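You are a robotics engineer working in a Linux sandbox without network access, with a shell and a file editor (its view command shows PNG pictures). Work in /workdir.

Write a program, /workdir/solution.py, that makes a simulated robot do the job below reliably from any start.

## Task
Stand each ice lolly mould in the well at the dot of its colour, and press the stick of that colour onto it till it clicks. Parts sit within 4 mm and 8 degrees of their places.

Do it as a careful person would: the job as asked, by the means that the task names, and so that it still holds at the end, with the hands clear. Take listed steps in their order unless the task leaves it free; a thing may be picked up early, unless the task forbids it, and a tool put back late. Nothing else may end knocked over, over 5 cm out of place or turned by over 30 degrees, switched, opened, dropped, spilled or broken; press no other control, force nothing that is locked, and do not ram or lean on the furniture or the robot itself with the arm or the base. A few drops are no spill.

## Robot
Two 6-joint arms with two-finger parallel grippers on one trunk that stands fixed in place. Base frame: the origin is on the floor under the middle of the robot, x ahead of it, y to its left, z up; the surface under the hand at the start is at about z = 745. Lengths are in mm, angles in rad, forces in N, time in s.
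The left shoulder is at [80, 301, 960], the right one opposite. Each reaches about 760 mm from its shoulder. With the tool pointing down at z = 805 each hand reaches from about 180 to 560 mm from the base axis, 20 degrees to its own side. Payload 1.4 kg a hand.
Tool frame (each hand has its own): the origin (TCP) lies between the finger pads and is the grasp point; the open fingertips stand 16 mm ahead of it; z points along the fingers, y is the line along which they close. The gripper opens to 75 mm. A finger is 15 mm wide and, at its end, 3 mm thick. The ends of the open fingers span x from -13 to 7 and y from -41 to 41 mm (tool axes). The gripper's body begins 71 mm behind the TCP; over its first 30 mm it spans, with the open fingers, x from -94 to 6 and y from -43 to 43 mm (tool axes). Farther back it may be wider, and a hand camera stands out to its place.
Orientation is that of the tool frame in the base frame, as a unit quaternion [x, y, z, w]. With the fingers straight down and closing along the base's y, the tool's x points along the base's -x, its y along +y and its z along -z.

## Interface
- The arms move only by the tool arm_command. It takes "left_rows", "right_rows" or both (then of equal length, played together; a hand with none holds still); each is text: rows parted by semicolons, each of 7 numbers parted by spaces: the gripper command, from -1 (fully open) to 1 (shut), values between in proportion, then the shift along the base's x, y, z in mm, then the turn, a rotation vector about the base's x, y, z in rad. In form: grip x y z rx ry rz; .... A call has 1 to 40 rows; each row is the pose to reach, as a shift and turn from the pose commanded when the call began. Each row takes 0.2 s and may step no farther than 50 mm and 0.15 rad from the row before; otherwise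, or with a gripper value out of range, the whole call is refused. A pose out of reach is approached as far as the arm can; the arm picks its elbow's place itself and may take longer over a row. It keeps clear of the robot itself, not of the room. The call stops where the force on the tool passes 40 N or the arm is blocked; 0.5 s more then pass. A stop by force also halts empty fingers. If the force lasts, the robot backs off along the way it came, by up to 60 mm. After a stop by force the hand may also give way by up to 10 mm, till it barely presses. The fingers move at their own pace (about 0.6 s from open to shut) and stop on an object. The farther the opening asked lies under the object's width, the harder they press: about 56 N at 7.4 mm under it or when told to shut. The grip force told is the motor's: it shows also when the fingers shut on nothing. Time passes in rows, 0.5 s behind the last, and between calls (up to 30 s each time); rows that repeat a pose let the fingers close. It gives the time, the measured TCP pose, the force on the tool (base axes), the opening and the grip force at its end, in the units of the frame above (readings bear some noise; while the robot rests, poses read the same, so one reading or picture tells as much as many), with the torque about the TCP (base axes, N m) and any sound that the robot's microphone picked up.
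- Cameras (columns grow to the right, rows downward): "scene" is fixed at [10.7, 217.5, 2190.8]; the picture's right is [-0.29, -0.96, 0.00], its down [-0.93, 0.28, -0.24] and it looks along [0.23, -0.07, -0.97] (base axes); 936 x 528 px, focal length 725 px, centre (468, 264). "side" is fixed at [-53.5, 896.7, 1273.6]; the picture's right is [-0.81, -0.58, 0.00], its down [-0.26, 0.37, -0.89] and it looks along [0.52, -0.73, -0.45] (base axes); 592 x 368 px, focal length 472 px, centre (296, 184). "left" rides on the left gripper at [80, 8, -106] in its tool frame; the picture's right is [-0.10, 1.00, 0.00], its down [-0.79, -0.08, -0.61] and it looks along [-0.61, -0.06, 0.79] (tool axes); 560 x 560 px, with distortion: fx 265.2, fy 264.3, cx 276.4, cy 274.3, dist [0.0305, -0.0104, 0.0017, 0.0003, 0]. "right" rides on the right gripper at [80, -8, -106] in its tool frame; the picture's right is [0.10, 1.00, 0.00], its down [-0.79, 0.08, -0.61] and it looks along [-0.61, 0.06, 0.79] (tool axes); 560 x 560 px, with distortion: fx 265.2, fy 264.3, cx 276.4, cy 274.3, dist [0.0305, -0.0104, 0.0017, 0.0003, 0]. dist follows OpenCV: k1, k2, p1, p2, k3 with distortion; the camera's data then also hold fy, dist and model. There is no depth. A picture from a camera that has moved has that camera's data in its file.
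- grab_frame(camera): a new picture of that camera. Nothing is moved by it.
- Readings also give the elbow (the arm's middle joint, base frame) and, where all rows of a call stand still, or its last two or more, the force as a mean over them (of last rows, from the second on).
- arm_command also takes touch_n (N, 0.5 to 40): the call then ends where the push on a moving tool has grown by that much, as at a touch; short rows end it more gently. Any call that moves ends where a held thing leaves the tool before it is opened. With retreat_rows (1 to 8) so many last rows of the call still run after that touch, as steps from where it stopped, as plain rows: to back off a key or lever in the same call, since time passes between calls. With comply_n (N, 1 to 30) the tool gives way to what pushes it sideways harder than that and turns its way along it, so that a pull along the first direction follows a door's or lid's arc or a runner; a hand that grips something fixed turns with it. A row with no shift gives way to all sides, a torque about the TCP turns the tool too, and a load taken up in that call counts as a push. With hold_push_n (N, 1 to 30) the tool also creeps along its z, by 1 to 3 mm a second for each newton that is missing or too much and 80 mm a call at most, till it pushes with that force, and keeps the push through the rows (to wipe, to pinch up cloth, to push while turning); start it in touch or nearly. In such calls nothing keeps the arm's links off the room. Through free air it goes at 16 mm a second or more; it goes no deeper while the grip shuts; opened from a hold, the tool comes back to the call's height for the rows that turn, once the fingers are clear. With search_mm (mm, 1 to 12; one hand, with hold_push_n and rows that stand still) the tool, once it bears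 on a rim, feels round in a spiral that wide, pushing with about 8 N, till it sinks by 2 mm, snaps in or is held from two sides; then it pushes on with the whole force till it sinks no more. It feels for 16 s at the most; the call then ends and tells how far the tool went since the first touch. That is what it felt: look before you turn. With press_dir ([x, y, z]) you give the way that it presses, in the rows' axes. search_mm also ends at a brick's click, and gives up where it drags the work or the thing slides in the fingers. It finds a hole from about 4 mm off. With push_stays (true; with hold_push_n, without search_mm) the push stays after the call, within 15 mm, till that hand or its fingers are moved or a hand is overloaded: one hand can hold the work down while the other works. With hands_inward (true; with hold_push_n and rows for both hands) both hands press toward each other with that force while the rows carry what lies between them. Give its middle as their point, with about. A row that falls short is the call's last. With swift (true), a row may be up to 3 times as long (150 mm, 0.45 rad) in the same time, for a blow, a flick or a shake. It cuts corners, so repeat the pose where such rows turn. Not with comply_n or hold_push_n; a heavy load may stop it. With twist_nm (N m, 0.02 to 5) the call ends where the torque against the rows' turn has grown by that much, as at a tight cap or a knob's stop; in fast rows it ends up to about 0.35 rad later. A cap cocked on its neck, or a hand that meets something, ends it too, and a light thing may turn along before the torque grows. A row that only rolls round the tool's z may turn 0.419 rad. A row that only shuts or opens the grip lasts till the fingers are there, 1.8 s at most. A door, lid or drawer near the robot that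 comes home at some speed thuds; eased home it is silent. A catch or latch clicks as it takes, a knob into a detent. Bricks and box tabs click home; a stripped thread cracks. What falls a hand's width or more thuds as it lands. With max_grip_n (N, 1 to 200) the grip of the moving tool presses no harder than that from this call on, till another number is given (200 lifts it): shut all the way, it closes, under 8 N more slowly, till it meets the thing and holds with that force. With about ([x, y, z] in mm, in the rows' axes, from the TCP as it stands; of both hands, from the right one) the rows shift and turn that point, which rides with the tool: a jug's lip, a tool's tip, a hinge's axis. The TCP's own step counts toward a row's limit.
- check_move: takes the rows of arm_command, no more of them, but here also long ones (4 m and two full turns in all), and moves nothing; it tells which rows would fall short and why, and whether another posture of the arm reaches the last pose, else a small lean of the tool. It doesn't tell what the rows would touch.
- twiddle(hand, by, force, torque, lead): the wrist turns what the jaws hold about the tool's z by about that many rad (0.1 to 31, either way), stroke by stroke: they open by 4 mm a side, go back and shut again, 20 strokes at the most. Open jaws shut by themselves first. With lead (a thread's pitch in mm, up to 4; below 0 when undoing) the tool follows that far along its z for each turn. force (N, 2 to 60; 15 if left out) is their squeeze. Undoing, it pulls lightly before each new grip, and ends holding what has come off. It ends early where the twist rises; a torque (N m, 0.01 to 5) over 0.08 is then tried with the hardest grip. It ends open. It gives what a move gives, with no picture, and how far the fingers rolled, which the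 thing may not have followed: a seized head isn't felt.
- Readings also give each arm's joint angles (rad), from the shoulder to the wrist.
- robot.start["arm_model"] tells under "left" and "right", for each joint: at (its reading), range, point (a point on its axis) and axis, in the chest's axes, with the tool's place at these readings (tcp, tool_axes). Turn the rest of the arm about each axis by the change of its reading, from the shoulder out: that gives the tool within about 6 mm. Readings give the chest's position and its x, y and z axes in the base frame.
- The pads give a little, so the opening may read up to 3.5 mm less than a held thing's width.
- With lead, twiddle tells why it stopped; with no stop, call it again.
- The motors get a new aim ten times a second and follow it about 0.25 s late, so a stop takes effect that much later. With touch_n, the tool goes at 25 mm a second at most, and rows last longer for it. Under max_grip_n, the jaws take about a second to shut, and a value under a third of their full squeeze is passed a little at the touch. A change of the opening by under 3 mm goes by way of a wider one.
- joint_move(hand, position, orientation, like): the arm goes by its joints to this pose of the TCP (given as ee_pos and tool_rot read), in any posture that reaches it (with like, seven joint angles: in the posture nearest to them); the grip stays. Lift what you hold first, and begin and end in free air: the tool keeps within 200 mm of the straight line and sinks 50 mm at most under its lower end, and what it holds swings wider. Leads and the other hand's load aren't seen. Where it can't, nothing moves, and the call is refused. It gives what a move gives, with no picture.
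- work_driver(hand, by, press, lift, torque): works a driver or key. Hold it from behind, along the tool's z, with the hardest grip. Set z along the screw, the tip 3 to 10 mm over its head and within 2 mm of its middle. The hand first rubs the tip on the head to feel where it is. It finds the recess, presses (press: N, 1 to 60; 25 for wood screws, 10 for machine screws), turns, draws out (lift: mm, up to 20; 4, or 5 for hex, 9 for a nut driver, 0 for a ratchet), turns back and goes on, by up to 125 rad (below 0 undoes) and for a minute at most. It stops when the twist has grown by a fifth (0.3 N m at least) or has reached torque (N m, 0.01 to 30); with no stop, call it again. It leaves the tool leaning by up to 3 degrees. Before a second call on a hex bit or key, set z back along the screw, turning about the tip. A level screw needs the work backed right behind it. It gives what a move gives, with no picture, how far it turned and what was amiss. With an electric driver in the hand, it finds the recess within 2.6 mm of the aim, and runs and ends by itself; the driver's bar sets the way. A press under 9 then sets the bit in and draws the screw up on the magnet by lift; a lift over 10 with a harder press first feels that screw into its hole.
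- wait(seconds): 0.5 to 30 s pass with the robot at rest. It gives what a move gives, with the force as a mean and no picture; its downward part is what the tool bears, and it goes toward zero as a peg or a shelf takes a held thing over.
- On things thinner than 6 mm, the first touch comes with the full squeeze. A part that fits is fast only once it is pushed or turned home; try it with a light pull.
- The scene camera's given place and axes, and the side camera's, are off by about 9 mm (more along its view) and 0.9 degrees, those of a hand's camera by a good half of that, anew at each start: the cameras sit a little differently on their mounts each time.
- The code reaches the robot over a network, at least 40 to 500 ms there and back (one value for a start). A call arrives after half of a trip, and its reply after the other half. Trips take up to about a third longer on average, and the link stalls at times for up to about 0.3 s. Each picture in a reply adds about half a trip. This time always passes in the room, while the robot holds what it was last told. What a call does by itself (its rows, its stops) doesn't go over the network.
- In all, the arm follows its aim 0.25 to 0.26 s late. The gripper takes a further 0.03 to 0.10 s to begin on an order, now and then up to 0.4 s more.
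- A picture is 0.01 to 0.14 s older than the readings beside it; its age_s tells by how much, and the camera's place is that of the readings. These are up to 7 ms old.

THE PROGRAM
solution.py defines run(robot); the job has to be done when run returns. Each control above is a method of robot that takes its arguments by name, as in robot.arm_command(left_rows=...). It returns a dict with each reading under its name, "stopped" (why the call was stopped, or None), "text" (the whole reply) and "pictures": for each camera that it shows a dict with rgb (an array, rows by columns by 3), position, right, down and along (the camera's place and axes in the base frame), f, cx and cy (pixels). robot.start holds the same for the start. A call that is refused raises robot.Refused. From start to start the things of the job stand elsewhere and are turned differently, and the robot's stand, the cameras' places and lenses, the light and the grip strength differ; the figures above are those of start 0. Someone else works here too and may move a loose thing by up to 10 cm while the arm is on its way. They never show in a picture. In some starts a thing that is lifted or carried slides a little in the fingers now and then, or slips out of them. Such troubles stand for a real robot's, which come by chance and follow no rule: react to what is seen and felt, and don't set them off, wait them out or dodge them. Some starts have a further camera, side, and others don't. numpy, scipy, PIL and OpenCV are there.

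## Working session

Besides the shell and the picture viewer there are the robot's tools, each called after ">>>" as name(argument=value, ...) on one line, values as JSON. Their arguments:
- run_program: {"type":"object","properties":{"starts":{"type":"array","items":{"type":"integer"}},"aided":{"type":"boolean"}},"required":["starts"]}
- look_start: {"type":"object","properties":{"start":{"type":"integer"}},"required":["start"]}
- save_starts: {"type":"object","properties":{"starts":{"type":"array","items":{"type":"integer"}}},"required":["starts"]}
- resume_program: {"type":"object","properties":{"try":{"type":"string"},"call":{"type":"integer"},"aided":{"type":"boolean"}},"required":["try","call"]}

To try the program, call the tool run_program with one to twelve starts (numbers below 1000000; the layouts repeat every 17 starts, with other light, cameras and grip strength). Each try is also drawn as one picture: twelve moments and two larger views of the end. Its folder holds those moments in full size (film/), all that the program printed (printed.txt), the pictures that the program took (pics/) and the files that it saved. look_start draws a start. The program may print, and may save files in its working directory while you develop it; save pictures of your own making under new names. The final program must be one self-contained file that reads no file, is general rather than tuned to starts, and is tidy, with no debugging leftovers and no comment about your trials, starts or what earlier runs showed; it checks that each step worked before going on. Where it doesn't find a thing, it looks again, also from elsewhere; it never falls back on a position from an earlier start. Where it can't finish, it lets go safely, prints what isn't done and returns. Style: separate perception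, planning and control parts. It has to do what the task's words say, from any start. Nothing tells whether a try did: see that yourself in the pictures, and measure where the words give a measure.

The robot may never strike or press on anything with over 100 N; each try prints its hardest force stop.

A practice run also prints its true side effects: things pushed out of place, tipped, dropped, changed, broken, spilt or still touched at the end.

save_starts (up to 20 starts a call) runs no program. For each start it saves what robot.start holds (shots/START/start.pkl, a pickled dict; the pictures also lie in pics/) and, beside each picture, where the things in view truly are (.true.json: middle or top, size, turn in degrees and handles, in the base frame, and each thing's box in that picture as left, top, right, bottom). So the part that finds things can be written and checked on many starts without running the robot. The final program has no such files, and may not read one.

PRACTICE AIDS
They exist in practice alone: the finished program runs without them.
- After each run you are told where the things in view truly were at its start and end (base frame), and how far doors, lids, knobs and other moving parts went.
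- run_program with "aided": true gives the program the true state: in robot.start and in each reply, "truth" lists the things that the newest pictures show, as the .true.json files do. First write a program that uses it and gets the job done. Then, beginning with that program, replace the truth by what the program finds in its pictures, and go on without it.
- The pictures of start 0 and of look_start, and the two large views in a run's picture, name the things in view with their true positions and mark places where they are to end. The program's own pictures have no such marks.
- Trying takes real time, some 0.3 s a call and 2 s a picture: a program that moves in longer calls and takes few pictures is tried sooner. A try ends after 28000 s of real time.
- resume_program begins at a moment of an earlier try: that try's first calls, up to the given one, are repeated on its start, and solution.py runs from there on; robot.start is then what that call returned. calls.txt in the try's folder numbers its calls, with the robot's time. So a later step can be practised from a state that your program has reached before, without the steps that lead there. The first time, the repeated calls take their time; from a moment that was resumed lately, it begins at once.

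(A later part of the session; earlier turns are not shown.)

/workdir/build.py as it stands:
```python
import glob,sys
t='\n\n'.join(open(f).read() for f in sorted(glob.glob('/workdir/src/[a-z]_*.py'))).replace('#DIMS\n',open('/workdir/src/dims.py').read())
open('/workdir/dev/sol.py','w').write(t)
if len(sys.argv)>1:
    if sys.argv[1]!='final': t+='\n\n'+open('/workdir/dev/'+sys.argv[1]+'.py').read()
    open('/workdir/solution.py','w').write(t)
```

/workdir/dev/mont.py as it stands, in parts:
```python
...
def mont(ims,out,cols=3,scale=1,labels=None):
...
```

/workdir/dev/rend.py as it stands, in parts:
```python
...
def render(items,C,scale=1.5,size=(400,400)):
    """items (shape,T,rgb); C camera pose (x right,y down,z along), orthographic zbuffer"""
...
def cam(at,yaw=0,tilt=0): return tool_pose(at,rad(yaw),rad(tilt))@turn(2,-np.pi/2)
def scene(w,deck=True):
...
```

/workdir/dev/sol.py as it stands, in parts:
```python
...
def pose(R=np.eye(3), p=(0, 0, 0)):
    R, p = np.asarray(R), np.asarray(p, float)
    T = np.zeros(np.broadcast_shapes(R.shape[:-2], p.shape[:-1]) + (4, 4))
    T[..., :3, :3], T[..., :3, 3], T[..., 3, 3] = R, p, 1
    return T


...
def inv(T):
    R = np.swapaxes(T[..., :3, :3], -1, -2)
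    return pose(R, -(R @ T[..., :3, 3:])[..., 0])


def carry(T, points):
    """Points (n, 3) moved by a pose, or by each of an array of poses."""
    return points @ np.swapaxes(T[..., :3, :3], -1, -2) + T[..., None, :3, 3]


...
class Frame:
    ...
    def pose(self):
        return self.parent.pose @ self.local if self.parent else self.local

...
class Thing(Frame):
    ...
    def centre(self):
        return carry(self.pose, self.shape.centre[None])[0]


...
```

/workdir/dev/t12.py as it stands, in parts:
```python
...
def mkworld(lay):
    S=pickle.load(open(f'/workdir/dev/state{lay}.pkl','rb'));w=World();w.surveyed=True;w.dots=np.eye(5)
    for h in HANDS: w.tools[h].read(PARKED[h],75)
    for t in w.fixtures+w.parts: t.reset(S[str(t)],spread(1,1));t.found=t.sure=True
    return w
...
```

```bash
cd /workdir; cat src/h_control.py src/i_skills.py; cat dev/w_e1.py dev/w_e4.py; cat dev/tracer.py
```

```text
# ======================================================================================
# Control: moving arms whose joints are soft and stick
# ======================================================================================


class Arms:
    """Plays paths of true joint angles, leading each joint by what its friction holds it back."""

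    FRICTION = np.array([4.0, 11.0, 7.5, 6.5, 6.5, 6.0]) / 1000
    SCATTER = np.array([1.8, 3.0, 3.0, 2.5, 2.5, 2.5]) / 1000
    BACKLASH = np.array([2.7, 0.8, 0.0, 0.0, 0.0, 0.8]) / 1000

    def __init__(self, robot, world):
        self.robot, self.world = robot, world
        self.command = {h: self.read_joints(robot.start, h) for h in HANDS}
        self.side = {h: np.zeros(6) for h in HANDS}
        self.opening = {h: OPEN for h in HANDS}
        self.take_in(robot.start)

    @staticmethod
    def read_joints(reply, hand):
        return inverse(hand, pose(Rotation.from_quat(reply[f"{hand}_tool_rot"]).as_matrix(), reply[f"{hand}_ee_pos"]))[0]

    def take_in(self, reply):
        self.reply = reply
        for hand, tool in self.world.tools.items():
            reading = self.read_joints(reply, hand)
            lag = (self.command[hand] - reading) / self.FRICTION
            self.side[hand] = np.where(np.abs(lag) > 0.3, np.sign(lag), self.side[hand])
            tool.read(reading - self.BACKLASH * self.side[hand], reply[f"{hand}_finger_gap"])

    def look(self, camera):
        return self.world.view(camera, self.robot.grab_frame(camera=camera)["pictures"][camera])

    def play(self, hand, commands, **options):
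        """Sends commanded joint angles as rows, in as many calls as it takes; False if it was stopped."""
        grip = 1 - 2 * self.opening[hand] / OPEN
        while len(commands):
            start, poses = forward(hand, self.command[hand]), forward(hand, commands[:40])
            turns = Rotation.from_matrix(poses[:, :3, :3] @ start[:3, :3].T).as_rotvec()
            count = max(1, np.argmax(np.append(np.linalg.norm(turns, axis=1) > 2.0, True)))
            rows = np.c_[np.full(count, grip), poses[:count, :3, 3] - start[:3, 3], turns[:count]]
            reply = self.robot.arm_command(**{f"{hand}_rows": ";".join(" ".join(f"{v:.5f}" for v in row) for row in rows)}, **options)
            self.command[hand] = self.read_joints(reply, hand) if reply["stopped"] else commands[count - 1]
            self.take_in(reply)
            if reply["stopped"]:
                return False
            commands = commands[count:]
        return True

    def follow(self, hand, path, speed, **options):
        """Goes along true joint angles, from the present ones on, at about that many mm a second."""
        tool = self.world.tools[hand]
        path = np.vstack([tool.joints, path])
        fine = np.vstack([np.linspace(a, b, 8, endpoint=False) for a, b in zip(path, path[1:])] + [path[-1]])
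        poses = forward(hand, fine)
        mm, angle = apart(poses[:-1], poses[1:])
        clock = np.cumsum(np.append(0, np.maximum(mm / min(0.2 * speed, 34), angle / min(0.001 * speed, 0.095)) + 1e-6))
        ticks = np.cumsum([0] + [1] * int(np.ceil(clock[-1])) + [0.4])
        steps = np.stack([np.interp(ticks / ticks[-1] * clock[-1], clock, joint) for joint in fine.T], 1)
        moving = np.ptp(steps, axis=0) > 0.002
        lead = np.sign(np.diff(steps, axis=0)) * (self.FRICTION + self.BACKLASH)
        commands = np.where(moving, steps[1:] + lead, tool.joints) - tool.offsets
        return self.play(hand, np.vstack([commands, commands[-1]]), **options)

    def glide(self, hand, poses, speed, **options):
        """Goes in straight lines through true tool poses."""
        return self.follow(hand, inverse(hand, lines_through(self.world.tools[hand].pose, poses, 6))[0], speed, **options)

    def settle(self, hand, T, tolerance, point=np.eye(4), height_weight=1.0, tries=5):
        """Nudges the tool till a frame that rides on it is where the true tool pose T would put it.

        A joint that starts to move lands a little off, so only those move that are worth it.
        """
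        tool = self.world.tools[hand]
        subsets = np.array(list(itertools.product((0, 1), repeat=6)))
        for attempt in range(tries + 1):
            here = tool.pose @ point
            weights = np.diag([1, 1, height_weight, 35, 35, 35]) @ adjoint(pose(here[:3, :3]))
            error = weights @ to_vector(inv(here) @ T @ point)
            if np.linalg.norm(error) < tolerance or attempt == tries:
                break
            J = (weights @ adjoint(inv(point)) @ tool_jacobian(hand, tool.joints)) * subsets[:, None]
            turns = np.linalg.solve(J.transpose(0, 2, 1) @ J + 30 * np.eye(6), (error @ J)[..., None])
            expected = ((error - (J @ turns)[..., 0]) ** 2).sum(1) + ((J * self.SCATTER) ** 2).sum((1, 2))
            turn_by = np.clip(turns[expected[1:].argmin() + 1, :, 0], -0.04, 0.04)
            way = np.sign(turn_by)
            lead = way * (self.FRICTION + self.BACKLASH) * np.where(way == self.side[hand], 1, 0.85)
            lead = np.where(way * (self.command[hand] - tool.reading) > np.abs(lead), self.command[hand] - tool.reading, lead)
            if not self.play(hand, np.linspace(self.command[hand], tool.reading + turn_by + lead, 4)[1:]):
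                break
        return np.linalg.norm(error)

    def set_opening(self, hand, opening):
        self.opening[hand] = opening
        return self.play(hand, np.array([self.command[hand]]))
# ======================================================================================
# Control: skills, each of which checks by sight and touch that it worked
# ======================================================================================

SURVEY = {"left": (((400, 480, 950), 20, 10, 20), ((450, 330, 930), -20, 20, 10), ((380, 180, 940), 0, 15, -35), ((420, 40, 940), -35, 25, -15)),
          "right": (((400, -350, 950), 10, 10, 0), ((470, -200, 930), 40, 25, -10), ((350, -80, 940), 0, 20, 20), ((400, 50, 950), 35, 25, 0))}
FAST, SLOW = 170.0, 45.0


class Trouble(Exception):
    """A step did not go as planned."""


class Skills:
    def __init__(self, robot):
        self.world = World()
        self.planner = Planner(self.world)
        self.arms = Arms(robot, self.world)
        self.fixed_cameras = [camera for camera in ("scene", "side") if camera in robot.start["pictures"]]
        for hand in HANDS:
            self.world.fit_fingers(self.world.view(hand, robot.start["pictures"][hand]))

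    # ---- moving

    def travel(self, hand, goal):
        """Goes through free air to some joint angles; the other arm makes way if need be."""
        tool = self.world.tools[hand]
        if np.abs(tool.joints - goal).max() < 0.03:
            return
        for attempt in range(4):
            way = self.planner.route(hand, goal, max(tool.gap, self.arms.opening[hand]))
            if way is not None:
                if not self.arms.follow(hand, way, FAST):
                    raise Trouble(f"the {hand} arm met something on its way")
                return
            if attempt == 0 and goal is not PARKED[hand]:
                self.park(OTHER[hand])
        raise Trouble(f"the {hand} arm has no free way")

    def park(self, hand):
        self.travel(hand, PARKED[hand])

    def glide(self, hand, *poses, speed=SLOW):
        if not self.arms.glide(hand, poses, speed):
            raise Trouble(f"the {hand} hand met something")

    # ---- looking

    def look(self, camera, *focus):
        """Takes a picture and measures what it shows; gives the view and what was seen of each thing."""
        view = self.arms.look(camera)
        if camera in HANDS and self.world.tools[camera].gap > OPEN - 1.5:
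            self.world.fit_fingers(view)
        return view, self.world.observe(view, focus)

    def sight(self, hand, *things):
        """Measures the things with a hand's camera; all of them have to be where they are expected."""
        seen = self.look(hand, *things)[1]
        for thing in things:
            if not seen.get(thing):
                thing.sure = False
                raise Trouble(f"the {thing} isn't seen where it was expected")

    def survey(self):
        """Finds everything, from above and with both hands' cameras."""
        world = self.world
        for hand in HANDS:
            self.park(hand)
        views = [self.arms.look("scene")]
        for fixture in (world.tray, world.leaflet, world.stand, world.rack):
            world.find_fixture(views[0], fixture)
        views += [self.look(camera)[0] for camera in self.fixed_cameras[1:]]
        for hand in HANDS:
            for place, *angles in SURVEY[hand]:
                yaw, tilt, roll = rad(angles)
                self.travel(hand, inverse(hand, tool_pose(place, yaw, tilt) @ turn(2, roll))[0])
                views.append(self.look(hand)[0])
            self.park(hand)
        for colour in COLOURS:
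            world.find_parts([world.aim(view) for view in views], [world.moulds[colour], world.sticks[colour]])
        world.surveyed = True

    # ---- taking hold

    def close_in(self, part, hand, grasp):
        """From the standoff, brings the fingers round a part under the eye of their camera."""
        self.glide(hand, part.pose @ grasp["pose"] @ shift(z=-24))
        self.sight(hand, part)
        self.glide(hand, part.pose @ grasp["pose"] @ shift(z=-14), part.pose @ grasp["pose"], speed=30)
        self.arms.settle(hand, part.pose @ grasp["pose"], 1.8)

    def take(self, part, hand, grasp):
        """Shuts the fingers, which draw the part to their middle."""
        tool = self.world.tools[hand]
        self.arms.set_opening(hand, 0)
        if not grasp["width"] - 4.5 < tool.gap < grasp["width"] + 3:
            raise Trouble(f"the {part} isn't held as planned")
        off = (inv(part.pose @ grasp["pose"]) @ tool.pose)[:3, 3] * (1, 0, 1)
        part.reset(inv(grasp["pose"] @ pose(p=off)), spread(1.5, 3), tool)

    def pick(self, part, plan):
        hand, grasp = plan.hand, plan.grasp
        self.arms.opening[hand] = grasp["opening"]
        self.travel(hand, inverse(hand, part.pose @ grasp["pose"] @ shift(z=-STANDOFF))[0])
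        self.sight(hand, part)
        lift = self.planner.lift(part, hand, part.pose @ grasp["pose"], grasp["width"], 1.0)
        if not lift:
            raise Trouble(f"the {part} can't be drawn out")
        self.close_in(part, hand, grasp)
        self.take(part, hand, grasp)
        self.glide(hand, *lift[0])
        self.sight(hand, part)

    # ---- putting down

    def bring(self, part, hand, way):
        """Carries a part to just over its seat; gives a function for the tool's pose at a height over that."""
        frame, local = self.world.seat(part)
        heights = ENTRY_HEIGHTS[part.kind]

        def over(height):
            return shift(z=height) @ frame.pose @ local @ way @ inv(part.local)

        self.travel(hand, inverse(hand, over(heights[-1]))[0])
        self.sight(hand, part, frame)
        return over
import sys
sys.path.insert(0,'/workdir/dev')
from tracer import Tracer
def run(robot):
    tr=Tracer(globals(),robot);tr.install();sk=tr.sk=Skills(tr.robot);w,P,arms=sk.world,sk.planner,sk.arms
    sk.survey();tr.save(sk,'surveyed')
    tr.log([(str(p),round(p.rating,2)) for p in w.parts])
    def true(*names):
        T=tr.true()
        for n,t in T.items():
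            if any(x in n for x in names): tr.log('    true',n,t['centre'],t['yaw'],t.get('tilt'))
    def state(h,tag): r=arms.reply;tr.log('   ',tag,'z',w.tools[h].pose[:3,3],'F',r[h+'_ft_force'],'gap',r[h+'_finger_gap'],r[h+'_grip_force'])
    for c in ('orange','blue'):
        m=w.moulds[c];plan=P.fetch(m);h=plan.hand;tr.log('pick',m,plan.hand,plan.grasp['hold'],plan.cost)
        sk.pick(m,plan);state(h,'lifted');tr.save(sk,'lifted')
        way=(np.eye(4),HALF_TURN)[P.seatings(m,h,plan.grasp[None])[1][0]]
        over=sk.bring(m,h,way);sk.glide(h,over(36));sk.sight(h,m,w.stand);arms.settle(h,over(33),1.0,m.local,0.3);sk.sight(h,m,w.stand)
        for z in (16,4,0,-4,-8):
            sk.glide(h,over(z),speed=30);state(h,f'z{z} '+str((inv(w.stand.pose)@m.pose)[:3,3]))
        true(c+' lolly m','stand')
        m.attach(w.stand);m.loosen(spread(2,3));arms.set_opening(h,plan.grasp['width']+10);sk.glide(h,w.tools[h].pose@shift(z=-50));sk.sight(h,m)
        tr.log('seated',to_vector(m.local));true(c+' lolly m','stand');tr.save(sk,'seated')
    s=w.sticks['blue'];plan=P.fetch(s);h=plan.hand;tr.log('pick',s,plan.hand,plan.grasp['hold'],plan.cost)
    sk.pick(s,plan);state(h,'lifted');tr.save(sk,'lifted')
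    way=(np.eye(4),HALF_TURN)[P.seatings(s,h,plan.grasp[None])[1][0]];m=w.moulds['blue']
    over=sk.bring(s,h,way);sk.glide(h,over(66));sk.sight(h,s,m);sk.glide(h,over(14));sk.sight(h,s,m);arms.settle(h,over(10),.8,s.local,0.3);sk.sight(h,s,m)
    tr.save(sk,'above')
    for z in (5,0,-5,-12,-20,-30,-45):
        arms.glide(h,[over(z)],30);state(h,f'z{z} '+str((inv(m.pose)@s.pose)[:3,3]));true('blue')
    print(arms.reply['text'])
import sys
sys.path.insert(0,'/workdir/dev')
from tracer import Tracer
def run(robot):
    v=int(open('/workdir/dev/variant').read());open('/workdir/dev/variant','w').write(str(v+1))
    tr=Tracer(globals(),robot,95);tr.install();sk=tr.sk=tr.load('/workdir/runs/013_start0/ck95.pkl');w,P,arms=sk.world,sk.planner,sk.arms
    def true(*names):
        T=tr.true()
        for n,t in T.items():
            if any(x in n for x in names): tr.log('    true',n,t['centre'],t['yaw'],t.get('tilt'))
    def state(h,tag): r=arms.reply;tr.log('   ',tag,'rel',(inv(m.pose)@s.pose)[:3,3],'F',r[h+'_ft_force'],r[h+'_torque'],'gap',r[h+'_finger_gap'],{k:r[k] for k in r if not k.startswith(('left','right','chest','te','tru','pic','tim'))})
    s=w.sticks['blue'];m=w.moulds['blue'];h='left';tool=w.tools[h]
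    if v==0:
        arms.play(h,np.array([arms.command[h]]*3),hold_push_n=20,press_dir=[0,0,-1],search_mm=4);state(h,'search');true('blue');tr.log([l for l in arms.reply['text'].split('\n') if not l.startswith(('left_','right_','chest'))])
    if v==1:
        way=np.eye(4) if (inv(m.pose)@s.pose)[0,0]>0 else HALF_TURN
        KP=np.array([80,80,80,10,10,10.]);bias=np.zeros(6)
        for z,f in ((24,0),(18,0),(16,0),(15,1),(14,2),(13,3),(12,4),(11,4),(10,4),(8,4),(6,4),(4,4),(2,4),(0,4),(0,7),(0,10),(0,14),(0,19)):
            T=m.pose@shift(z=72+z)@way@inv(s.local);q=inverse(h,T)[0];J=tool_jacobian(h,q)
            c=q-tool.offsets+J[:3].T@(T[:3,:3].T@(-f*UP))/1000/KP+bias
            arms.play(h,np.linspace(arms.command[h],c,6)[1:]);state(h,f'z{z} f{f}');true('blue')
            e=(T[:3,3]-tool.pose[:3,3])*(1,1,0);bias+=.5*(inverse(h,pose(p=e)@T)[0]-q)
    s.attach(m);arms.set_opening(h,30);state(h,'open');sk.glide(h,tool.pose@shift(z=-40));sk.look(h);true('blue')
"""dev tracing: checkpoints, overlays, truth"""
import sys,pickle,time,os,glob,io
import numpy as np,cv2
from logged import Logged
np.set_printoptions(precision=1,suppress=True,linewidth=200)
class Tracer:
    def __init__(s,G,robot,n0=0):
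        s.G=G;s.robot=Logged(robot);s.robot.n=n0;s.f=open('trace.txt','w');s.t0=time.time();s.k=0;s.truth={};s.sk=None
    def log(s,*a):
        r=s.sk.arms.reply if s.sk else {}
        print(f"[{s.robot.n} t{r.get('time_s',0):.0f} r{time.time()-s.t0:.0f}]",*a,file=s.f,flush=True)
    def shared(s):
        G=s.G;d={('shape',k):v for k,v in G['SHAPES'].items()};d['robot']=s.robot
        for k,v in G.items():
            for kk,x in ([(None,v)] if not isinstance(v,dict) or k.startswith('__') else v.items()):
                for k3,y in ([(None,x)] if not isinstance(x,dict) else x.items()):
                    if isinstance(y,G['Shape']): d[('shp',k,kk,k3)]=y
        d.update({('cls',k):v for k,v in G.items() if isinstance(v,type) and getattr(v,'__module__','')==G['__name__']})
        return d
    def save(s,obj,tag=''):
        s.pickle(obj,f'ck{s.robot.n}.pkl')
        s.log('checkpoint',tag)
    def load(s,path):
        d=s.shared()
        class U(pickle.Unpickler):
            def persistent_load(p,k): return d[k]
        return U(open(path,'rb')).load()
    def overlay(s,view,w,seen,focus):
        G=s.G;im=(255*(view.rgb/255.)**.8).astype(np.uint8);z=1.5;im=cv2.resize(im,None,fx=z,fy=z,interpolation=cv2.INTER_CUBIC)
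        for t in w.fixtures+w.parts:
            if not t.found: continue
            col={True:(255,255,255),False:(255,0,255),None:(0,255,255)}[seen.get(t)]
            for p in G['Edges'](view,t.shape,t.pose,t.colour,w.bodies(t)).pixels:
                if np.abs(p).max()<5000: cv2.circle(im,tuple(((p+.5)*z*8-4).astype(int)),6,col,-1,cv2.LINE_AA,3)
        cv2.putText(im,f'{s.robot.n} {view.camera} '+' '.join(f'{t}:{seen.get(t)}' for t in focus),(5,20),0,.6,(0,255,0),2)
        os.makedirs('ov',exist_ok=True);cv2.imwrite(f'ov/{s.robot.n:04d}.jpg',im[...,::-1],[1,88])
    def dump(s,w,view,focus):
        os.makedirs('st',exist_ok=True);s.pickle((w,view,focus),f'st/{s.robot.n}.pkl')
    def pickle(s,obj,path):
        ids={id(v):k for k,v in s.shared().items()}
        class P(pickle.Pickler):
            def persistent_id(p,o): return ids.get(id(o))
        with open(path,'wb') as f: P(f).dump(obj)
    def install(s):
        G=s.G;W=G['World'];A=G['Arms'];S=G['Skills']
        ob=W.observe
        def observe(w,view,focus=()):
            s.dump(w,view,focus)
            before={t:(t.pose,t.local) for t in focus};cam=w.cameras[view.camera].pose
            seen=ob(w,view,focus);cam2=w.cameras[view.camera].pose;out=[]
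            for t in focus:
                mm,a=G['apart'](G['inv'](cam)@before[t][0],G['inv'](cam2)@t.pose);out.append(f'{t}:{seen.get(t)} {mm:.1f}mm {np.degrees(a):.1f}d')
            s.log('  look',view.camera,'; '.join(out),'| lost:',[str(t) for t,v in seen.items() if v is False]);s.overlay(view,w,seen,focus);return seen
        W.observe=observe
        ti=A.take_in
        def take_in(a,r):
            ti(a,r)
            if r.get('stopped') or 'click' in r.get('text','') or 'thud' in r.get('text',''): s.log('  !!',r.get('stopped'),[l for l in r['text'].split('\n') if 'sound' in l or 'click' in l or 'thud' in l])
        A.take_in=take_in
        se=A.settle
        def settle(a,h,T,tol,*x,**k):
            e0=G['apart'](a.world.tools[h].pose,T)[0];n=s.robot.n;e=se(a,h,T,tol,*x,**k);s.log(f'  settle {e0:.1f}->{e:.1f} in {s.robot.n-n}');return e
        A.settle=settle
    def true(s,cam='scene'):
        r=s.robot.grab_frame(camera=cam)
        for t in r.get('truth') or []: s.truth[t['name']]=t
        return s.truth
```

```bash
cd /workdir; cat dev/t12.py dev/t13.py dev/logged.py dev/rend.py dev/viz.py dev/mkstates.py dev/replay.py ov.py; cat runs/018_start0/trace.txt | cut -c1-220 | head -80; ls runs
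```

```text
from viz import *
def mkworld(lay):
    S=pickle.load(open(f'/workdir/dev/state{lay}.pkl','rb'));w=World();w.surveyed=True;w.dots=np.eye(5)
    for h in HANDS: w.tools[h].read(PARKED[h],75)
    for t in w.fixtures+w.parts: t.reset(S[str(t)],spread(1,1));t.found=t.sure=True
    return w
def desc(g):
    T=g['pose'];return 'hold%d ang%.0f op%.0f'%(g['hold'],np.degrees(np.arccos(-T[2,2])),g['opening']-g['width'])
if __name__=='__main__':
  for lay in map(int,sys.argv[1:]):
    w=mkworld(lay);P=Planner(w);out=[]
    for c,t in w.sticks.items():
        if STAND_SHAPE.distance(carry(inv(w.stand.pose)@t.pose,STICK_SHAPE.cloud)).min()<5:
            p=P.fetch_aside(t);out.append(f'aside {c} '+(f'{p.hand[0]} {desc(p.grasp)} c{p.cost:.1f}' if p else 'NONE'));t.reset(pose(p=(-10,-150,0))@RESTS['stick'][12+48+3]@np.eye(4),spread(1,1));t.local[:2,3]=(300,-200)
    for group in (w.moulds,w.sticks):
        todo=list(group.values())
        while todo:
            for t in todo:
                t0=time.time();p=P.fetch(t)
                if p: break
            else:
                t=todo[0];p=P.fetch_aside(t)
            T=t.pose@p.grasp['pose'] if p else None
            out.append(f"{t.colour[0]}{t.kind[0]}:"+(f"{p.hand[0]} H{p.handovers} {desc(p.grasp)} tilt{np.degrees(np.arccos(-T[2,2])):.0f} c{p.cost:.1f}" if p else 'NONE')+f' {time.time()-t0:.0f}s')
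            todo.remove(t);f,l=w.seat(t);t.reset(l,spread(1,1),f)
    print(lay,' | '.join(out),flush=True)
from t12 import *
bad={0:'r',1:'o',2:'y',4:'og',5:'b',6:'yb',7:'ob',8:'ob',9:'g',11:'rob',12:'y',13:'b',14:'ob',15:'ob',16:'ob'}
ims=[]
for lay,cs in bad.items():
    w=mkworld(lay);P=Planner(w)
    for t in list(w.moulds.values())+[t for c,t in w.sticks.items() if c[0] not in cs]:
        f,l=w.seat(t);t.reset(l,spread(1,1),f)
    for c,t in w.sticks.items():
        if c[0] not in cs: continue
        L=inv(w.rack.pose)@t.pose
        s=f'{lay} {c} world {t.pose[:3,3].round(0)} ax {t.pose[:3,2].round(2)} rack {L[:3,3].round(0)} ax {L[:3,2].round(2)} x {L[:3,0].round(2)} pen {clearance([(t.shape,t.pose[None],0)],P.obstacles(t))[0]:.1f}'
        for h in HANDS:
            pk=P.picks(t,h,1.5);v=varied(pk,10) if len(pk) else []
            s+=f' | {h[0]} picks {len(pk)}/{len(P.picks(t,h,-1))} lifts {sum(P.lift(t,h,t.pose@g["pose"],g["width"]) is not None for g in v)}/{sum(P.lift(t,h,t.pose@g["pose"],g["width"],2) is not None for g in v)} fin {len(P.finals(t,h))}'
        print(s)
import pickle,time,cv2,numpy as np
def pack(r):
    r=dict(r)
    if r.get('pictures'): r['pictures']={k:{**p,'rgb':cv2.imencode('.png',p['rgb'],[16,1])[1]} for k,p in r['pictures'].items()}
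    return r
def unpack(r):
    r=dict(r)
    if r.get('pictures'): r['pictures']={k:{**p,'rgb':cv2.imdecode(p['rgb'],1)} for k,p in r['pictures'].items()}
    return r
class Logged:
    def __init__(s,robot):
        s.r=robot;s.start=robot.start;s.Refused=robot.Refused;s.f=open('log.pkl','wb');s.n=0;pickle.dump(('start',{},pack(s.start)),s.f)
    def __getattr__(s,name):
        def call(**k):
            r=getattr(s.r,name)(**k);s.n+=1;pickle.dump((name,k,pack(r)),s.f);s.f.flush();return r
        return call
def records(d):
    import glob
    f=open(glob.glob(f'/workdir/runs/{d}*/log.pkl')[0],'rb')
    while True:
        try: yield pickle.load(f)
        except EOFError: return
class End(Exception): pass
class Replay:
    class Refused(Exception): pass
    def __init__(s,d): s.it=records(d);s.start=unpack(next(s.it)[2]);s.n=0
    def __getattr__(s,name):
        def call(**k):
            try: n,k0,r=next(s.it)
            except StopIteration: raise End('end of log')
            s.n+=1
            if n!=name: raise End(f'diverged at {s.n}: {n} vs {name}')
            return unpack(r)
        return call
from viz import *
COL={'red':(220,30,30),'orange':(255,130,0),'yellow':(240,220,0),'green':(40,170,40),'blue':(40,100,255),None:(200,200,200)}
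def render(items,C,scale=1.5,size=(400,400)):
    """items (shape,T,rgb); C camera pose (x right,y down,z along), orthographic zbuffer"""
    W,H=size;zb=np.full((H,W),1e9,np.float32);im=np.full((H,W,3),(120,95,60),np.uint8)
    for sh,T,col in items:
        M=inv(C)@T
        for b in sh.blocks:
            for tri in b.triangles:
                P=carry(M,tri);n=np.cross(P[1]-P[0],P[2]-P[0])
                if abs(n[2])<1e-6: continue
                q=P[:,:2]*scale+(W/2,H/2);lo=np.maximum(q.min(0).astype(int),0);hi=np.minimum(q.max(0).astype(int)+2,(W,H))
                if (hi<=lo).any(): continue
                m=np.zeros((hi[1]-lo[1],hi[0]-lo[0]),np.uint8);cv2.fillConvexPoly(m,((q-lo)*16).astype(np.int32),1,8,4)
                X,Y=np.meshgrid((np.arange(lo[0],hi[0])-W/2)/scale,(np.arange(lo[1],hi[1])-H/2)/scale)
                Z=np.clip(P[0,2]-(n[0]*(X-P[0,0])+n[1]*(Y-P[0,1]))/n[2],P[:,2].min(),P[:,2].max())
                sub=zb[lo[1]:hi[1],lo[0]:hi[0]];k=(m>0)&(Z<sub);sub[k]=Z[k]
                n=unit(n)*np.sign(-n[2]);im[lo[1]:hi[1],lo[0]:hi[0]][k]=np.array(col)*(0.55+0.45*max(0,n@unit(np.array([-.3,-.4,-.85]))))
    return im
def cam(at,yaw=0,tilt=0): return tool_pose(at,rad(yaw),rad(tilt))@turn(2,-np.pi/2)
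def scene(w,deck=True):
    it=[]
    for t in w.fixtures+w.parts:
        if not t.found: continue
        if t.kind=='rack' and not deck:
            class S: blocks=[b for b in t.shape.blocks if b.centre[2]<55]
            it.append((S,t.pose,(170,170,190)))
        else: it.append((t.shape,t.pose,COL[t.colour] if t.kind!='tray' else (0,150,140)))
    return it
def grip(h,T,gap): return [(s,U,(70,70,70)) for s,U,_ in gripper_bodies(h,T,gap)]
import sys,pickle,time
sys.path.insert(0,'/workdir/dev')
from sol import *
from mont import mont
np.set_printoptions(precision=2,suppress=True,linewidth=170)
def true_pose(t):
    n=t['name'];T=pose(p=t['centre'])@turn(2,rad(t['yaw']))
    if 'stick' in n: return T@shift(z=9)
    if 'leaflet' in n: return T@shift(0,-t['size'][1]/2,-t['size'][2]/2)
    return T@shift(z=-t['size'][2]/2)
def shape_of(n):
    for k,s in(('mould',MOULD_SHAPE),('stick',STICK_SHAPE),('stand',STAND_SHAPE),('teal',TRAY_SHAPE),('grey',RACK_SHAPE),('leaflet',LEAFLET_SHAPE)):
        if k in n: return s
def truth(s):
    import glob,json
    T={}
    for k in (s%17,s%17+17):
      for f in glob.glob(f'/workdir/shots/{k}/pics/*.true.json'):
        for t in json.load(open(f))['things']: T[t['name']]=t
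    return T
def draw(view,items,z=2,crop=None,gamma=.75):
    im=cv2.resize((255*(view.rgb/255.)**gamma).astype(np.uint8),None,fx=z,fy=z,interpolation=cv2.INTER_CUBIC)
    for it in items:
        if isinstance(it,Fit):
            for e in it.edges:
                if e.view is not view: continue
                w=e.equations(it.pose,2.5)[2]
                for p,k in zip(view.project(carry(it.pose,e.points))[0],w): cv2.circle(im,tuple(((p+.5)*z*8-4).astype(int)),8,(0,255,255) if k>.4 else(255,0,255),-1,cv2.LINE_AA,3)
        else:
            sh,T=it[:2]
            if len(sh.points): P=Edges(view,sh,T,'red',it[2] if len(it)>2 and isinstance(it[2],list) else []).pixels
            else:
                P,dd=view.project(carry(T,np.vstack([points_along(a,b,5) for bl in sh.blocks for a,b,_,_ in bl.edges])));P=P[dd>20]
            for p in P:
                if np.abs(p).max()<5000: cv2.circle(im,tuple(((p+.5)*z*8-4).astype(int)),8,(255,255,255) if len(it)<4 else it[3],-1,cv2.LINE_AA,3)
    if crop is not None:
        c,r=crop;c=((np.array(c)+.5)*z).astype(int);r=int(r*z);im=cv2.copyMakeBorder(im,r,r,r,r,0);c=np.clip(c,0,[im.shape[1]-2*r,im.shape[0]-2*r]);im=im[c[1]:c[1]+2*r,c[0]:c[0]+2*r]
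    return im
def read_pose(last,h): return pose(Rotation.from_quat(last[h+'_tool_rot']).as_matrix(),last[h+'_ee_pos'])
# perception on the saved start pictures -> true-anchored full poses of all layouts (for planner tests)
from viz import *
from t9 import report
import os
S=pickle.load(open('states.pkl','rb')) if os.path.exists('states.pkl') else {}
for lay in map(int,sys.argv[1:]):
    tr=truth(lay);best={};out={}
    def name(t): return [k for k in tr if {'tray':'teal','rack':'grey'}.get(t.kind,t.kind) in k and (t.colour or '') in k]
    for s in (lay,lay+17):
        st=pickle.load(open(f'/workdir/shots/{s}/start.pkl','rb'))
        class R: start=st
        w=World();arms=Arms(R,w);V=[w.view(c,st['pictures'][c]) for c in('scene','side','left','right')]
        for v in V[2:]: w.fit_fingers(v)
        ok=[w.find_fixture(V[0],t) for t in (w.tray,w.leaflet,w.stand,w.rack)]
        for v in V[1:]: w.observe(w.aim(v))
        for v in V: w.aim(v)
        for c in COLOURS: w.find_parts(V,[w.moulds[c],w.sticks[c]])
        msg=[]
        # rigid 2D alignment to truth
        A=[];B=[]
        for t in w.fixtures[:3]+w.parts:
            if t.found and name(t):
                c=carry(t.pose,np.array([[0,0,-9. if t.kind=='stick' else 0]]))[0,:2];q=np.array(tr[name(t)[0]]['centre'][:2])
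                if np.linalg.norm(c-q)<35: A.append(c);B.append(q)
        M=cv2.estimateAffinePartial2D(np.array(A),np.array(B),method=cv2.LMEDS)[0];Al=turn(2,np.arctan2(M[1,0],M[0,0]));Al[:2,3]=np.median(np.array(B)-np.array(A)@Al[:2,:2].T,0)
        for t in w.fixtures+w.parts:
            n=name(t)
            if not t.found: msg.append(f'{t} missing');continue
            T=Al@t.pose;r=getattr(t,'rating',1)
            if n and t.kind!='leaflet':
                q=tr[n[0]];c=carry(T,np.array([[0,0,-9. if t.kind=='stick' else q['size'][2]/2]]))[0];e=np.linalg.norm(c-q['centre']);dt=abs(np.degrees(np.arccos(T[2,2]))-q['tilt'])
                if e>9 or dt>8: msg.append(f'{t} off {e:.0f}mm {dt:.0f}deg r{r:.2f}');r-=1
                T[:3,3]+=q['centre']-c
                if t.kind!='stick': T=true_pose(q)
            if r>best.get(str(t),-9): best[str(t)]=r;out[str(t)]=T
        print(s,ok.count(True),msg,flush=True)
    for n,q in tr.items():
        if 'mould' in n: out[n.replace(' lolly','')]=true_pose(q)
    S[lay]=out;print('  bad:',[k for k,r in best.items() if r<.5],len(out))
    pickle.dump(out,open(f'state{lay}.pkl','wb'))
"""replay.py RUN [own] : runs the run's own solution.py (or current one) on the log; exposes G (globals), tr"""
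import sys,glob,os,traceback
sys.path.insert(0,'/workdir/dev')
from logged import *
import tracer as T
def replay(run,own=False,upto=None):
    d=glob.glob(f'/workdir/runs/{run}*')[0];os.makedirs('/tmp/rp',exist_ok=True);os.chdir('/tmp/rp')
    G={'__name__':'<run_path>'};p=d+'/solution.py' if own else '/workdir/solution.py';exec(compile(open(p).read(),p,'exec'),G)
    R=Replay(run);R.upto=upto;keep=[];ini=T.Tracer.__init__
    def init(s,*a,**k): ini(s,*a,**k);keep.append(s)
    T.Tracer.__init__=init
    try: G['run'](R)
    except End as e: print('END',e)
    except Exception: traceback.print_exc(limit=-2)
    return G,keep[0]
def state_at(run,n,sol='/workdir/dev/sol.py'):
    """state from the last checkpoint before call n with current code; returns G,skills, and iterator of later records"""
    d=glob.glob(f'/workdir/runs/{run}*')[0];os.makedirs('/tmp/rp',exist_ok=True);os.chdir('/tmp/rp')
    G={'__name__':'<run_path>'};exec(compile(open(sol).read(),sol,'exec'),G)
    R=Replay(run);tr=T.Tracer(G,R);return G,tr,tr.load(f'{d}/ck{n}.pkl')
def look_state(run,n):
    """(G, world, view, focus) just before the observe of call n, with the current dev/sol.py"""
    import sol
    d=glob.glob(f'/workdir/runs/{run}*')[0] if run!='rp' else '/tmp/rp'
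    tr=T.Tracer.__new__(T.Tracer);tr.G=sol.__dict__;tr.robot=None
    return tr.load(f'{d}/st/{n}.pkl' if str(n).isdigit() else f'{d}/{n}.pkl')
import sys,glob
sys.path.insert(0,'/workdir/dev')
from mont import mont
from PIL import Image
import numpy as np
d=glob.glob(f'/workdir/runs/{sys.argv[1]}*')[0];a=sys.argv[2:];crop=True
if a and a[0]=='full': crop=False;a=a[1:]
ims=[]
for n in a:
    im=np.array(Image.open(f'{d}/ov/{int(n):04d}.jpg'))
    if crop and im.shape[0]==840: top=im[:28,:560].copy();im=im[130:690,140:700].copy();im[:28]=top
    ims.append(im)
mont(ims,'/workdir/v/a.png',3 if crop else 2)
[96 t186 r4]     z24 f0 rel [-0.3  0.1 87.8] F [1.0, -0.9, -1.9] [-0.01, 0.0, 0.01] gap 11.1 {'stopped': None}
[97 t186 r6]     true blue lolly mould [538.0, 135.0, 792.0] 101.0 0
[97 t186 r6]     true blue lolly stick [537.0, 135.0, 834.0] -79.0 1
[98 t188 r9]     z18 f0 rel [-0.2  0.5 86.9] F [1.1, -1.2, 0.4] [0.03, 0.0, 0.01] gap 11.1 {'stopped': None}
[99 t188 r10]     true blue lolly mould [538.0, 136.0, 791.0] 101.0 0
[99 t188 r10]     true blue lolly stick [537.0, 135.0, 833.0] -79.0 1
[100 t191 r13]     z16 f0 rel [-0.1 -0.2 86.7] F [0.5, -0.4, 1.0] [-0.01, 0.04, 0.05] gap 11.1 {'stopped': None}
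[101 t191 r15]     true blue lolly mould [538.0, 135.0, 791.0] 101.0 0
[101 t191 r15]     true blue lolly stick [537.0, 135.0, 833.0] -79.0 1
[102 t193 r18]     z15 f1 rel [-0.7  0.3 86.3] F [-0.1, 0.0, 1.0] [-0.01, 0.04, -0.03] gap 11.1 {'stopped': None}
[103 t193 r20]     true blue lolly mould [538.0, 135.0, 791.0] 101.0 0
[103 t193 r20]     true blue lolly stick [537.0, 135.0, 833.0] -79.0 1
[104 t195 r23]     z14 f2 rel [-0.3 -0.1 86.7] F [-0.2, -0.4, 4.3] [-0.01, 0.08, -0.02] gap 11.1 {'stopped': None}
[105 t195 r25]     true blue lolly mould [539.0, 136.0, 791.0] 101.0 0
[105 t195 r25]     true blue lolly stick [537.0, 135.0, 833.0] -79.0 1
[106 t198 r28]     z13 f3 rel [-0.9  0.1 86.4] F [0.3, -1.4, 5.9] [0.03, 0.12, 0.03] gap 11.0 {'stopped': None}
[107 t198 r30]     true blue lolly mould [539.0, 135.0, 791.0] 101.0 0
[107 t198 r30]     true blue lolly stick [537.0, 135.0, 833.0] -79.0 1
[108 t200 r34]     z12 f4 rel [-0.2  0.5 85.9] F [-0.7, -0.3, 4.7] [-0.03, 0.06, 0.01] gap 11.0 {'stopped': None}
[109 t200 r37]     true blue lolly mould [539.0, 136.0, 791.0] 101.0 0
[109 t200 r37]     true blue lolly stick [537.0, 135.0, 833.0] -79.0 1
[110 t202 r40]     z11 f4 rel [-0.2  0.5 85.9] F [-1.1, -0.3, 5.0] [-0.02, 0.01, 0.0] gap 11.0 {'stopped': None}
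[111 t202 r42]     true blue lolly mould [539.0, 136.0, 791.0] 101.0 0
[111 t202 r42]     true blue lolly stick [537.0, 135.0, 833.0] -79.0 1
[112 t204 r46]     z10 f4 rel [-0.2  0.5 85.8] F [-1.0, -0.1, 6.0] [0.01, 0.04, 0.01] gap 11.0 {'stopped': None}
[113 t204 r49]     true blue lolly mould [539.0, 136.0, 791.0] 101.0 0
[113 t204 r49]     true blue lolly stick [537.0, 135.0, 833.0] -79.0 1
[114 t207 r52]     z8 f4 rel [-0.1  0.4 85.8] F [-2.1, -1.3, 6.0] [0.01, 0.04, 0.04] gap 11.0 {'stopped': None}
[115 t207 r55]     true blue lolly mould [539.0, 136.0, 791.0] 101.0 0
[115 t207 r55]     true blue lolly stick [538.0, 135.0, 833.0] -79.0 1
[116 t209 r58]     z6 f4 rel [-0.2  0.4 85.6] F [-0.6, 0.7, 7.1] [0.02, 0.1, -0.02] gap 11.0 {'stopped': None}
[117 t209 r60]     true blue lolly mould [539.0, 136.0, 791.0] 101.0 0
[117 t209 r60]     true blue lolly stick [538.0, 135.0, 833.0] -79.0 1
[118 t211 r64]     z4 f4 rel [-0.1  0.1 84.9] F [-1.7, -0.7, 6.2] [-0.01, 0.08, -0.02] gap 11.0 {'stopped': None}
[119 t211 r66]     true blue lolly mould [539.0, 136.0, 791.0] 101.0 0
[119 t211 r66]     true blue lolly stick [538.0, 135.0, 832.0] -79.0 1
[120 t214 r70]     z2 f4 rel [-0.1 -0.  84.4] F [-1.5, 0.3, 7.0] [0.0, 0.12, 0.01] gap 11.0 {'stopped': None}
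[121 t214 r72]     true blue lolly mould [539.0, 136.0, 791.0] 101.0 0
[121 t214 r72]     true blue lolly stick [538.0, 135.0, 832.0] -79.0 0
[122 t216 r76]     z0 f4 rel [-0.1 -0.2 83.3] F [-1.9, -0.5, 7.4] [0.0, 0.11, 0.0] gap 11.0 {'stopped': None}
[123 t216 r78]     true blue lolly mould [539.0, 136.0, 791.0] 101.0 0
[123 t216 r78]     true blue lolly stick [538.0, 135.0, 831.0] -79.0 0
[124 t218 r82]     z0 f7 rel [-0.1  0.1 77. ] F [-1.0, -1.0, 6.9] [0.01, 0.01, 0.01] gap 11.0 {'stopped': None}
[125 t218 r83]     true blue lolly mould [539.0, 136.0, 791.0] 101.0 0
[125 t218 r83]     true blue lolly stick [538.0, 135.0, 825.0] -79.0 0
[126 t220 r87]     z0 f10 rel [ 0.1  1.6 69.5] F [1.1, 0.1, 7.2] [-0.05, -0.03, 0.05] gap 11.0 {'stopped': None, 'heard': 'snap'}
[127 t220 r89]     true blue lolly mould [538.0, 136.0, 791.0] 101.0 0
[127 t220 r89]     true blue lolly stick [537.0, 135.0, 819.0] -79.0 1
[128 t223 r94]     z0 f14 rel [ 1.   3.2 67.5] F [0.1, -0.1, 12.5] [0.01, -0.08, -0.03] gap 11.0 {'stopped': None}
[129 t223 r96]     true blue lolly mould [538.0, 136.0, 791.0] 101.0 0
[129 t223 r96]     true blue lolly stick [537.0, 136.0, 818.0] -79.0 1
[130 t225 r100]     z0 f19 rel [ 1.2  3.4 65.5] F [-1.8, 0.3, 17.5] [0.05, -0.16, 0.02] gap 11.0 {'stopped': None}
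[131 t225 r103]     true blue lolly mould [538.0, 136.0, 791.0] 101.0 1
[131 t225 r103]     true blue lolly stick [538.0, 136.0, 818.0] -79.0 1
[132 t227 r105]     open rel [ 1.2  3.4 65.5] F [-1.5, -0.5, 16.9] [-0.24, -0.13, -0.03] gap 29.9 {'stopped': None}
002_start16
004_start0
005_start0
005_start14
005_start17
006_start21
007_start1
007_start15
007_start6
007_start7
008_start16
009_start2
010_start0
011_start0
012_start0
013_start0
014_start0
015_start0
016_start0
017_start0
018_start0
```

View /workdir/start0/pics/000_scene.png

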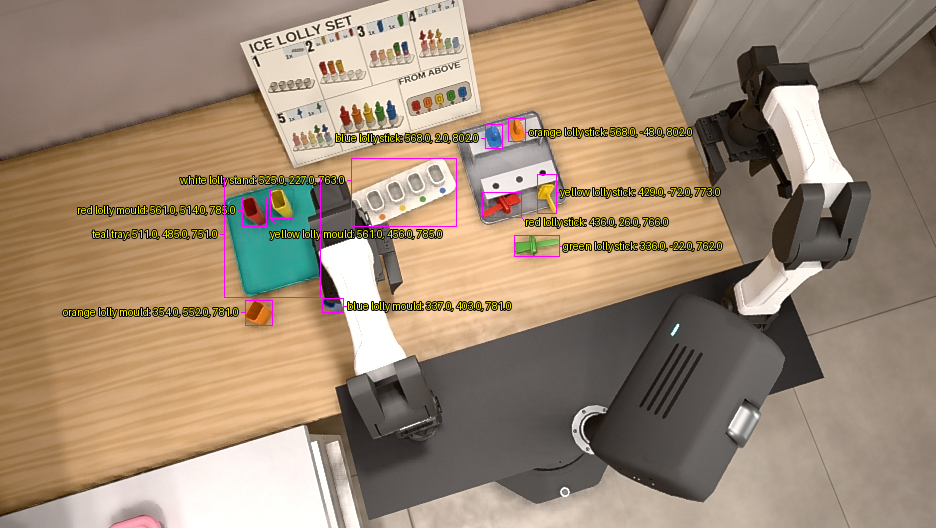

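```bash
cd /workdir; export OMP_NUM_THREADS=1 OPENBLAS_NUM_THREADS=1; python3 build.py; cat dev/t14.py; cat dev/mont.py; cd dev; cat > t20.py <<'E'
from t12 import *
from rend import *
ims=[]
for lay in range(17):
    w=mkworld(lay)
    at=w.rack.pose[:3,3].copy();at[0]+=40
    im=render(scene(w,deck=False),cam(at),scale=.6,size=(300,330))
    for b in w.rack.shape.blocks:
        if b.centre[2]>55:
            q=carry(inv(cam(at))@w.rack.pose,b.corners)[:,:2]*.6+(150,165);cv2.polylines(im,[cv2.convexHull(q.astype(np.int32))],1,(255,255,255))
    cv2.putText(im,f'{lay} rack {w.rack.pose[:2,3].round()}',(3,15),0,.5,(255,255,255));ims.append(im)
mont(ims,'/workdir/v/a.png',6)
E
time python3 t20.py
```

```text
from t12 import *
from rend import *
ims=[]
for lay in range(17):
    w=mkworld(lay);c=w.rack.pose[:3,3]+(10,0,0);C=cam(c);im=render(scene(w,False),C,1.0,(330,330))
    for b in RACK_SHAPE.blocks:
        if b.centre[2]>55:
            q=carry(inv(C)@w.rack.pose,b.corners)[:,:2]+165;cv2.polylines(im,[cv2.convexHull(q.astype(np.int32))],True,(255,255,255))
    cv2.putText(im,f'{lay} {w.rack.pose[:2,3].round(0)}',(3,15),0,.5,(255,255,255));ims.append(im)
mont(ims,'/workdir/v/a.png',6)
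import sys
from PIL import Image,ImageDraw
def mont(ims,out,cols=3,scale=1,labels=None):
    ims=[(Image.open(i) if isinstance(i,str) else Image.fromarray(i)).convert('RGB') for i in ims]
    ims=[i.resize((int(i.width*scale),int(i.height*scale)),Image.LANCZOS) for i in ims]
    w=max(i.width for i in ims);h=max(i.height for i in ims)
    W=Image.new('RGB',(w*min(cols,len(ims)),h*((len(ims)+cols-1)//cols)))
    for k,i in enumerate(ims):
        if labels: ImageDraw.Draw(i).text((3,3),str(labels[k]),fill=(255,0,255))
        W.paste(i,((k%cols)*w,(k//cols)*h))
    W.save(out)
real	0m3.338s
user	0m3.260s
sys	0m0.044s
```

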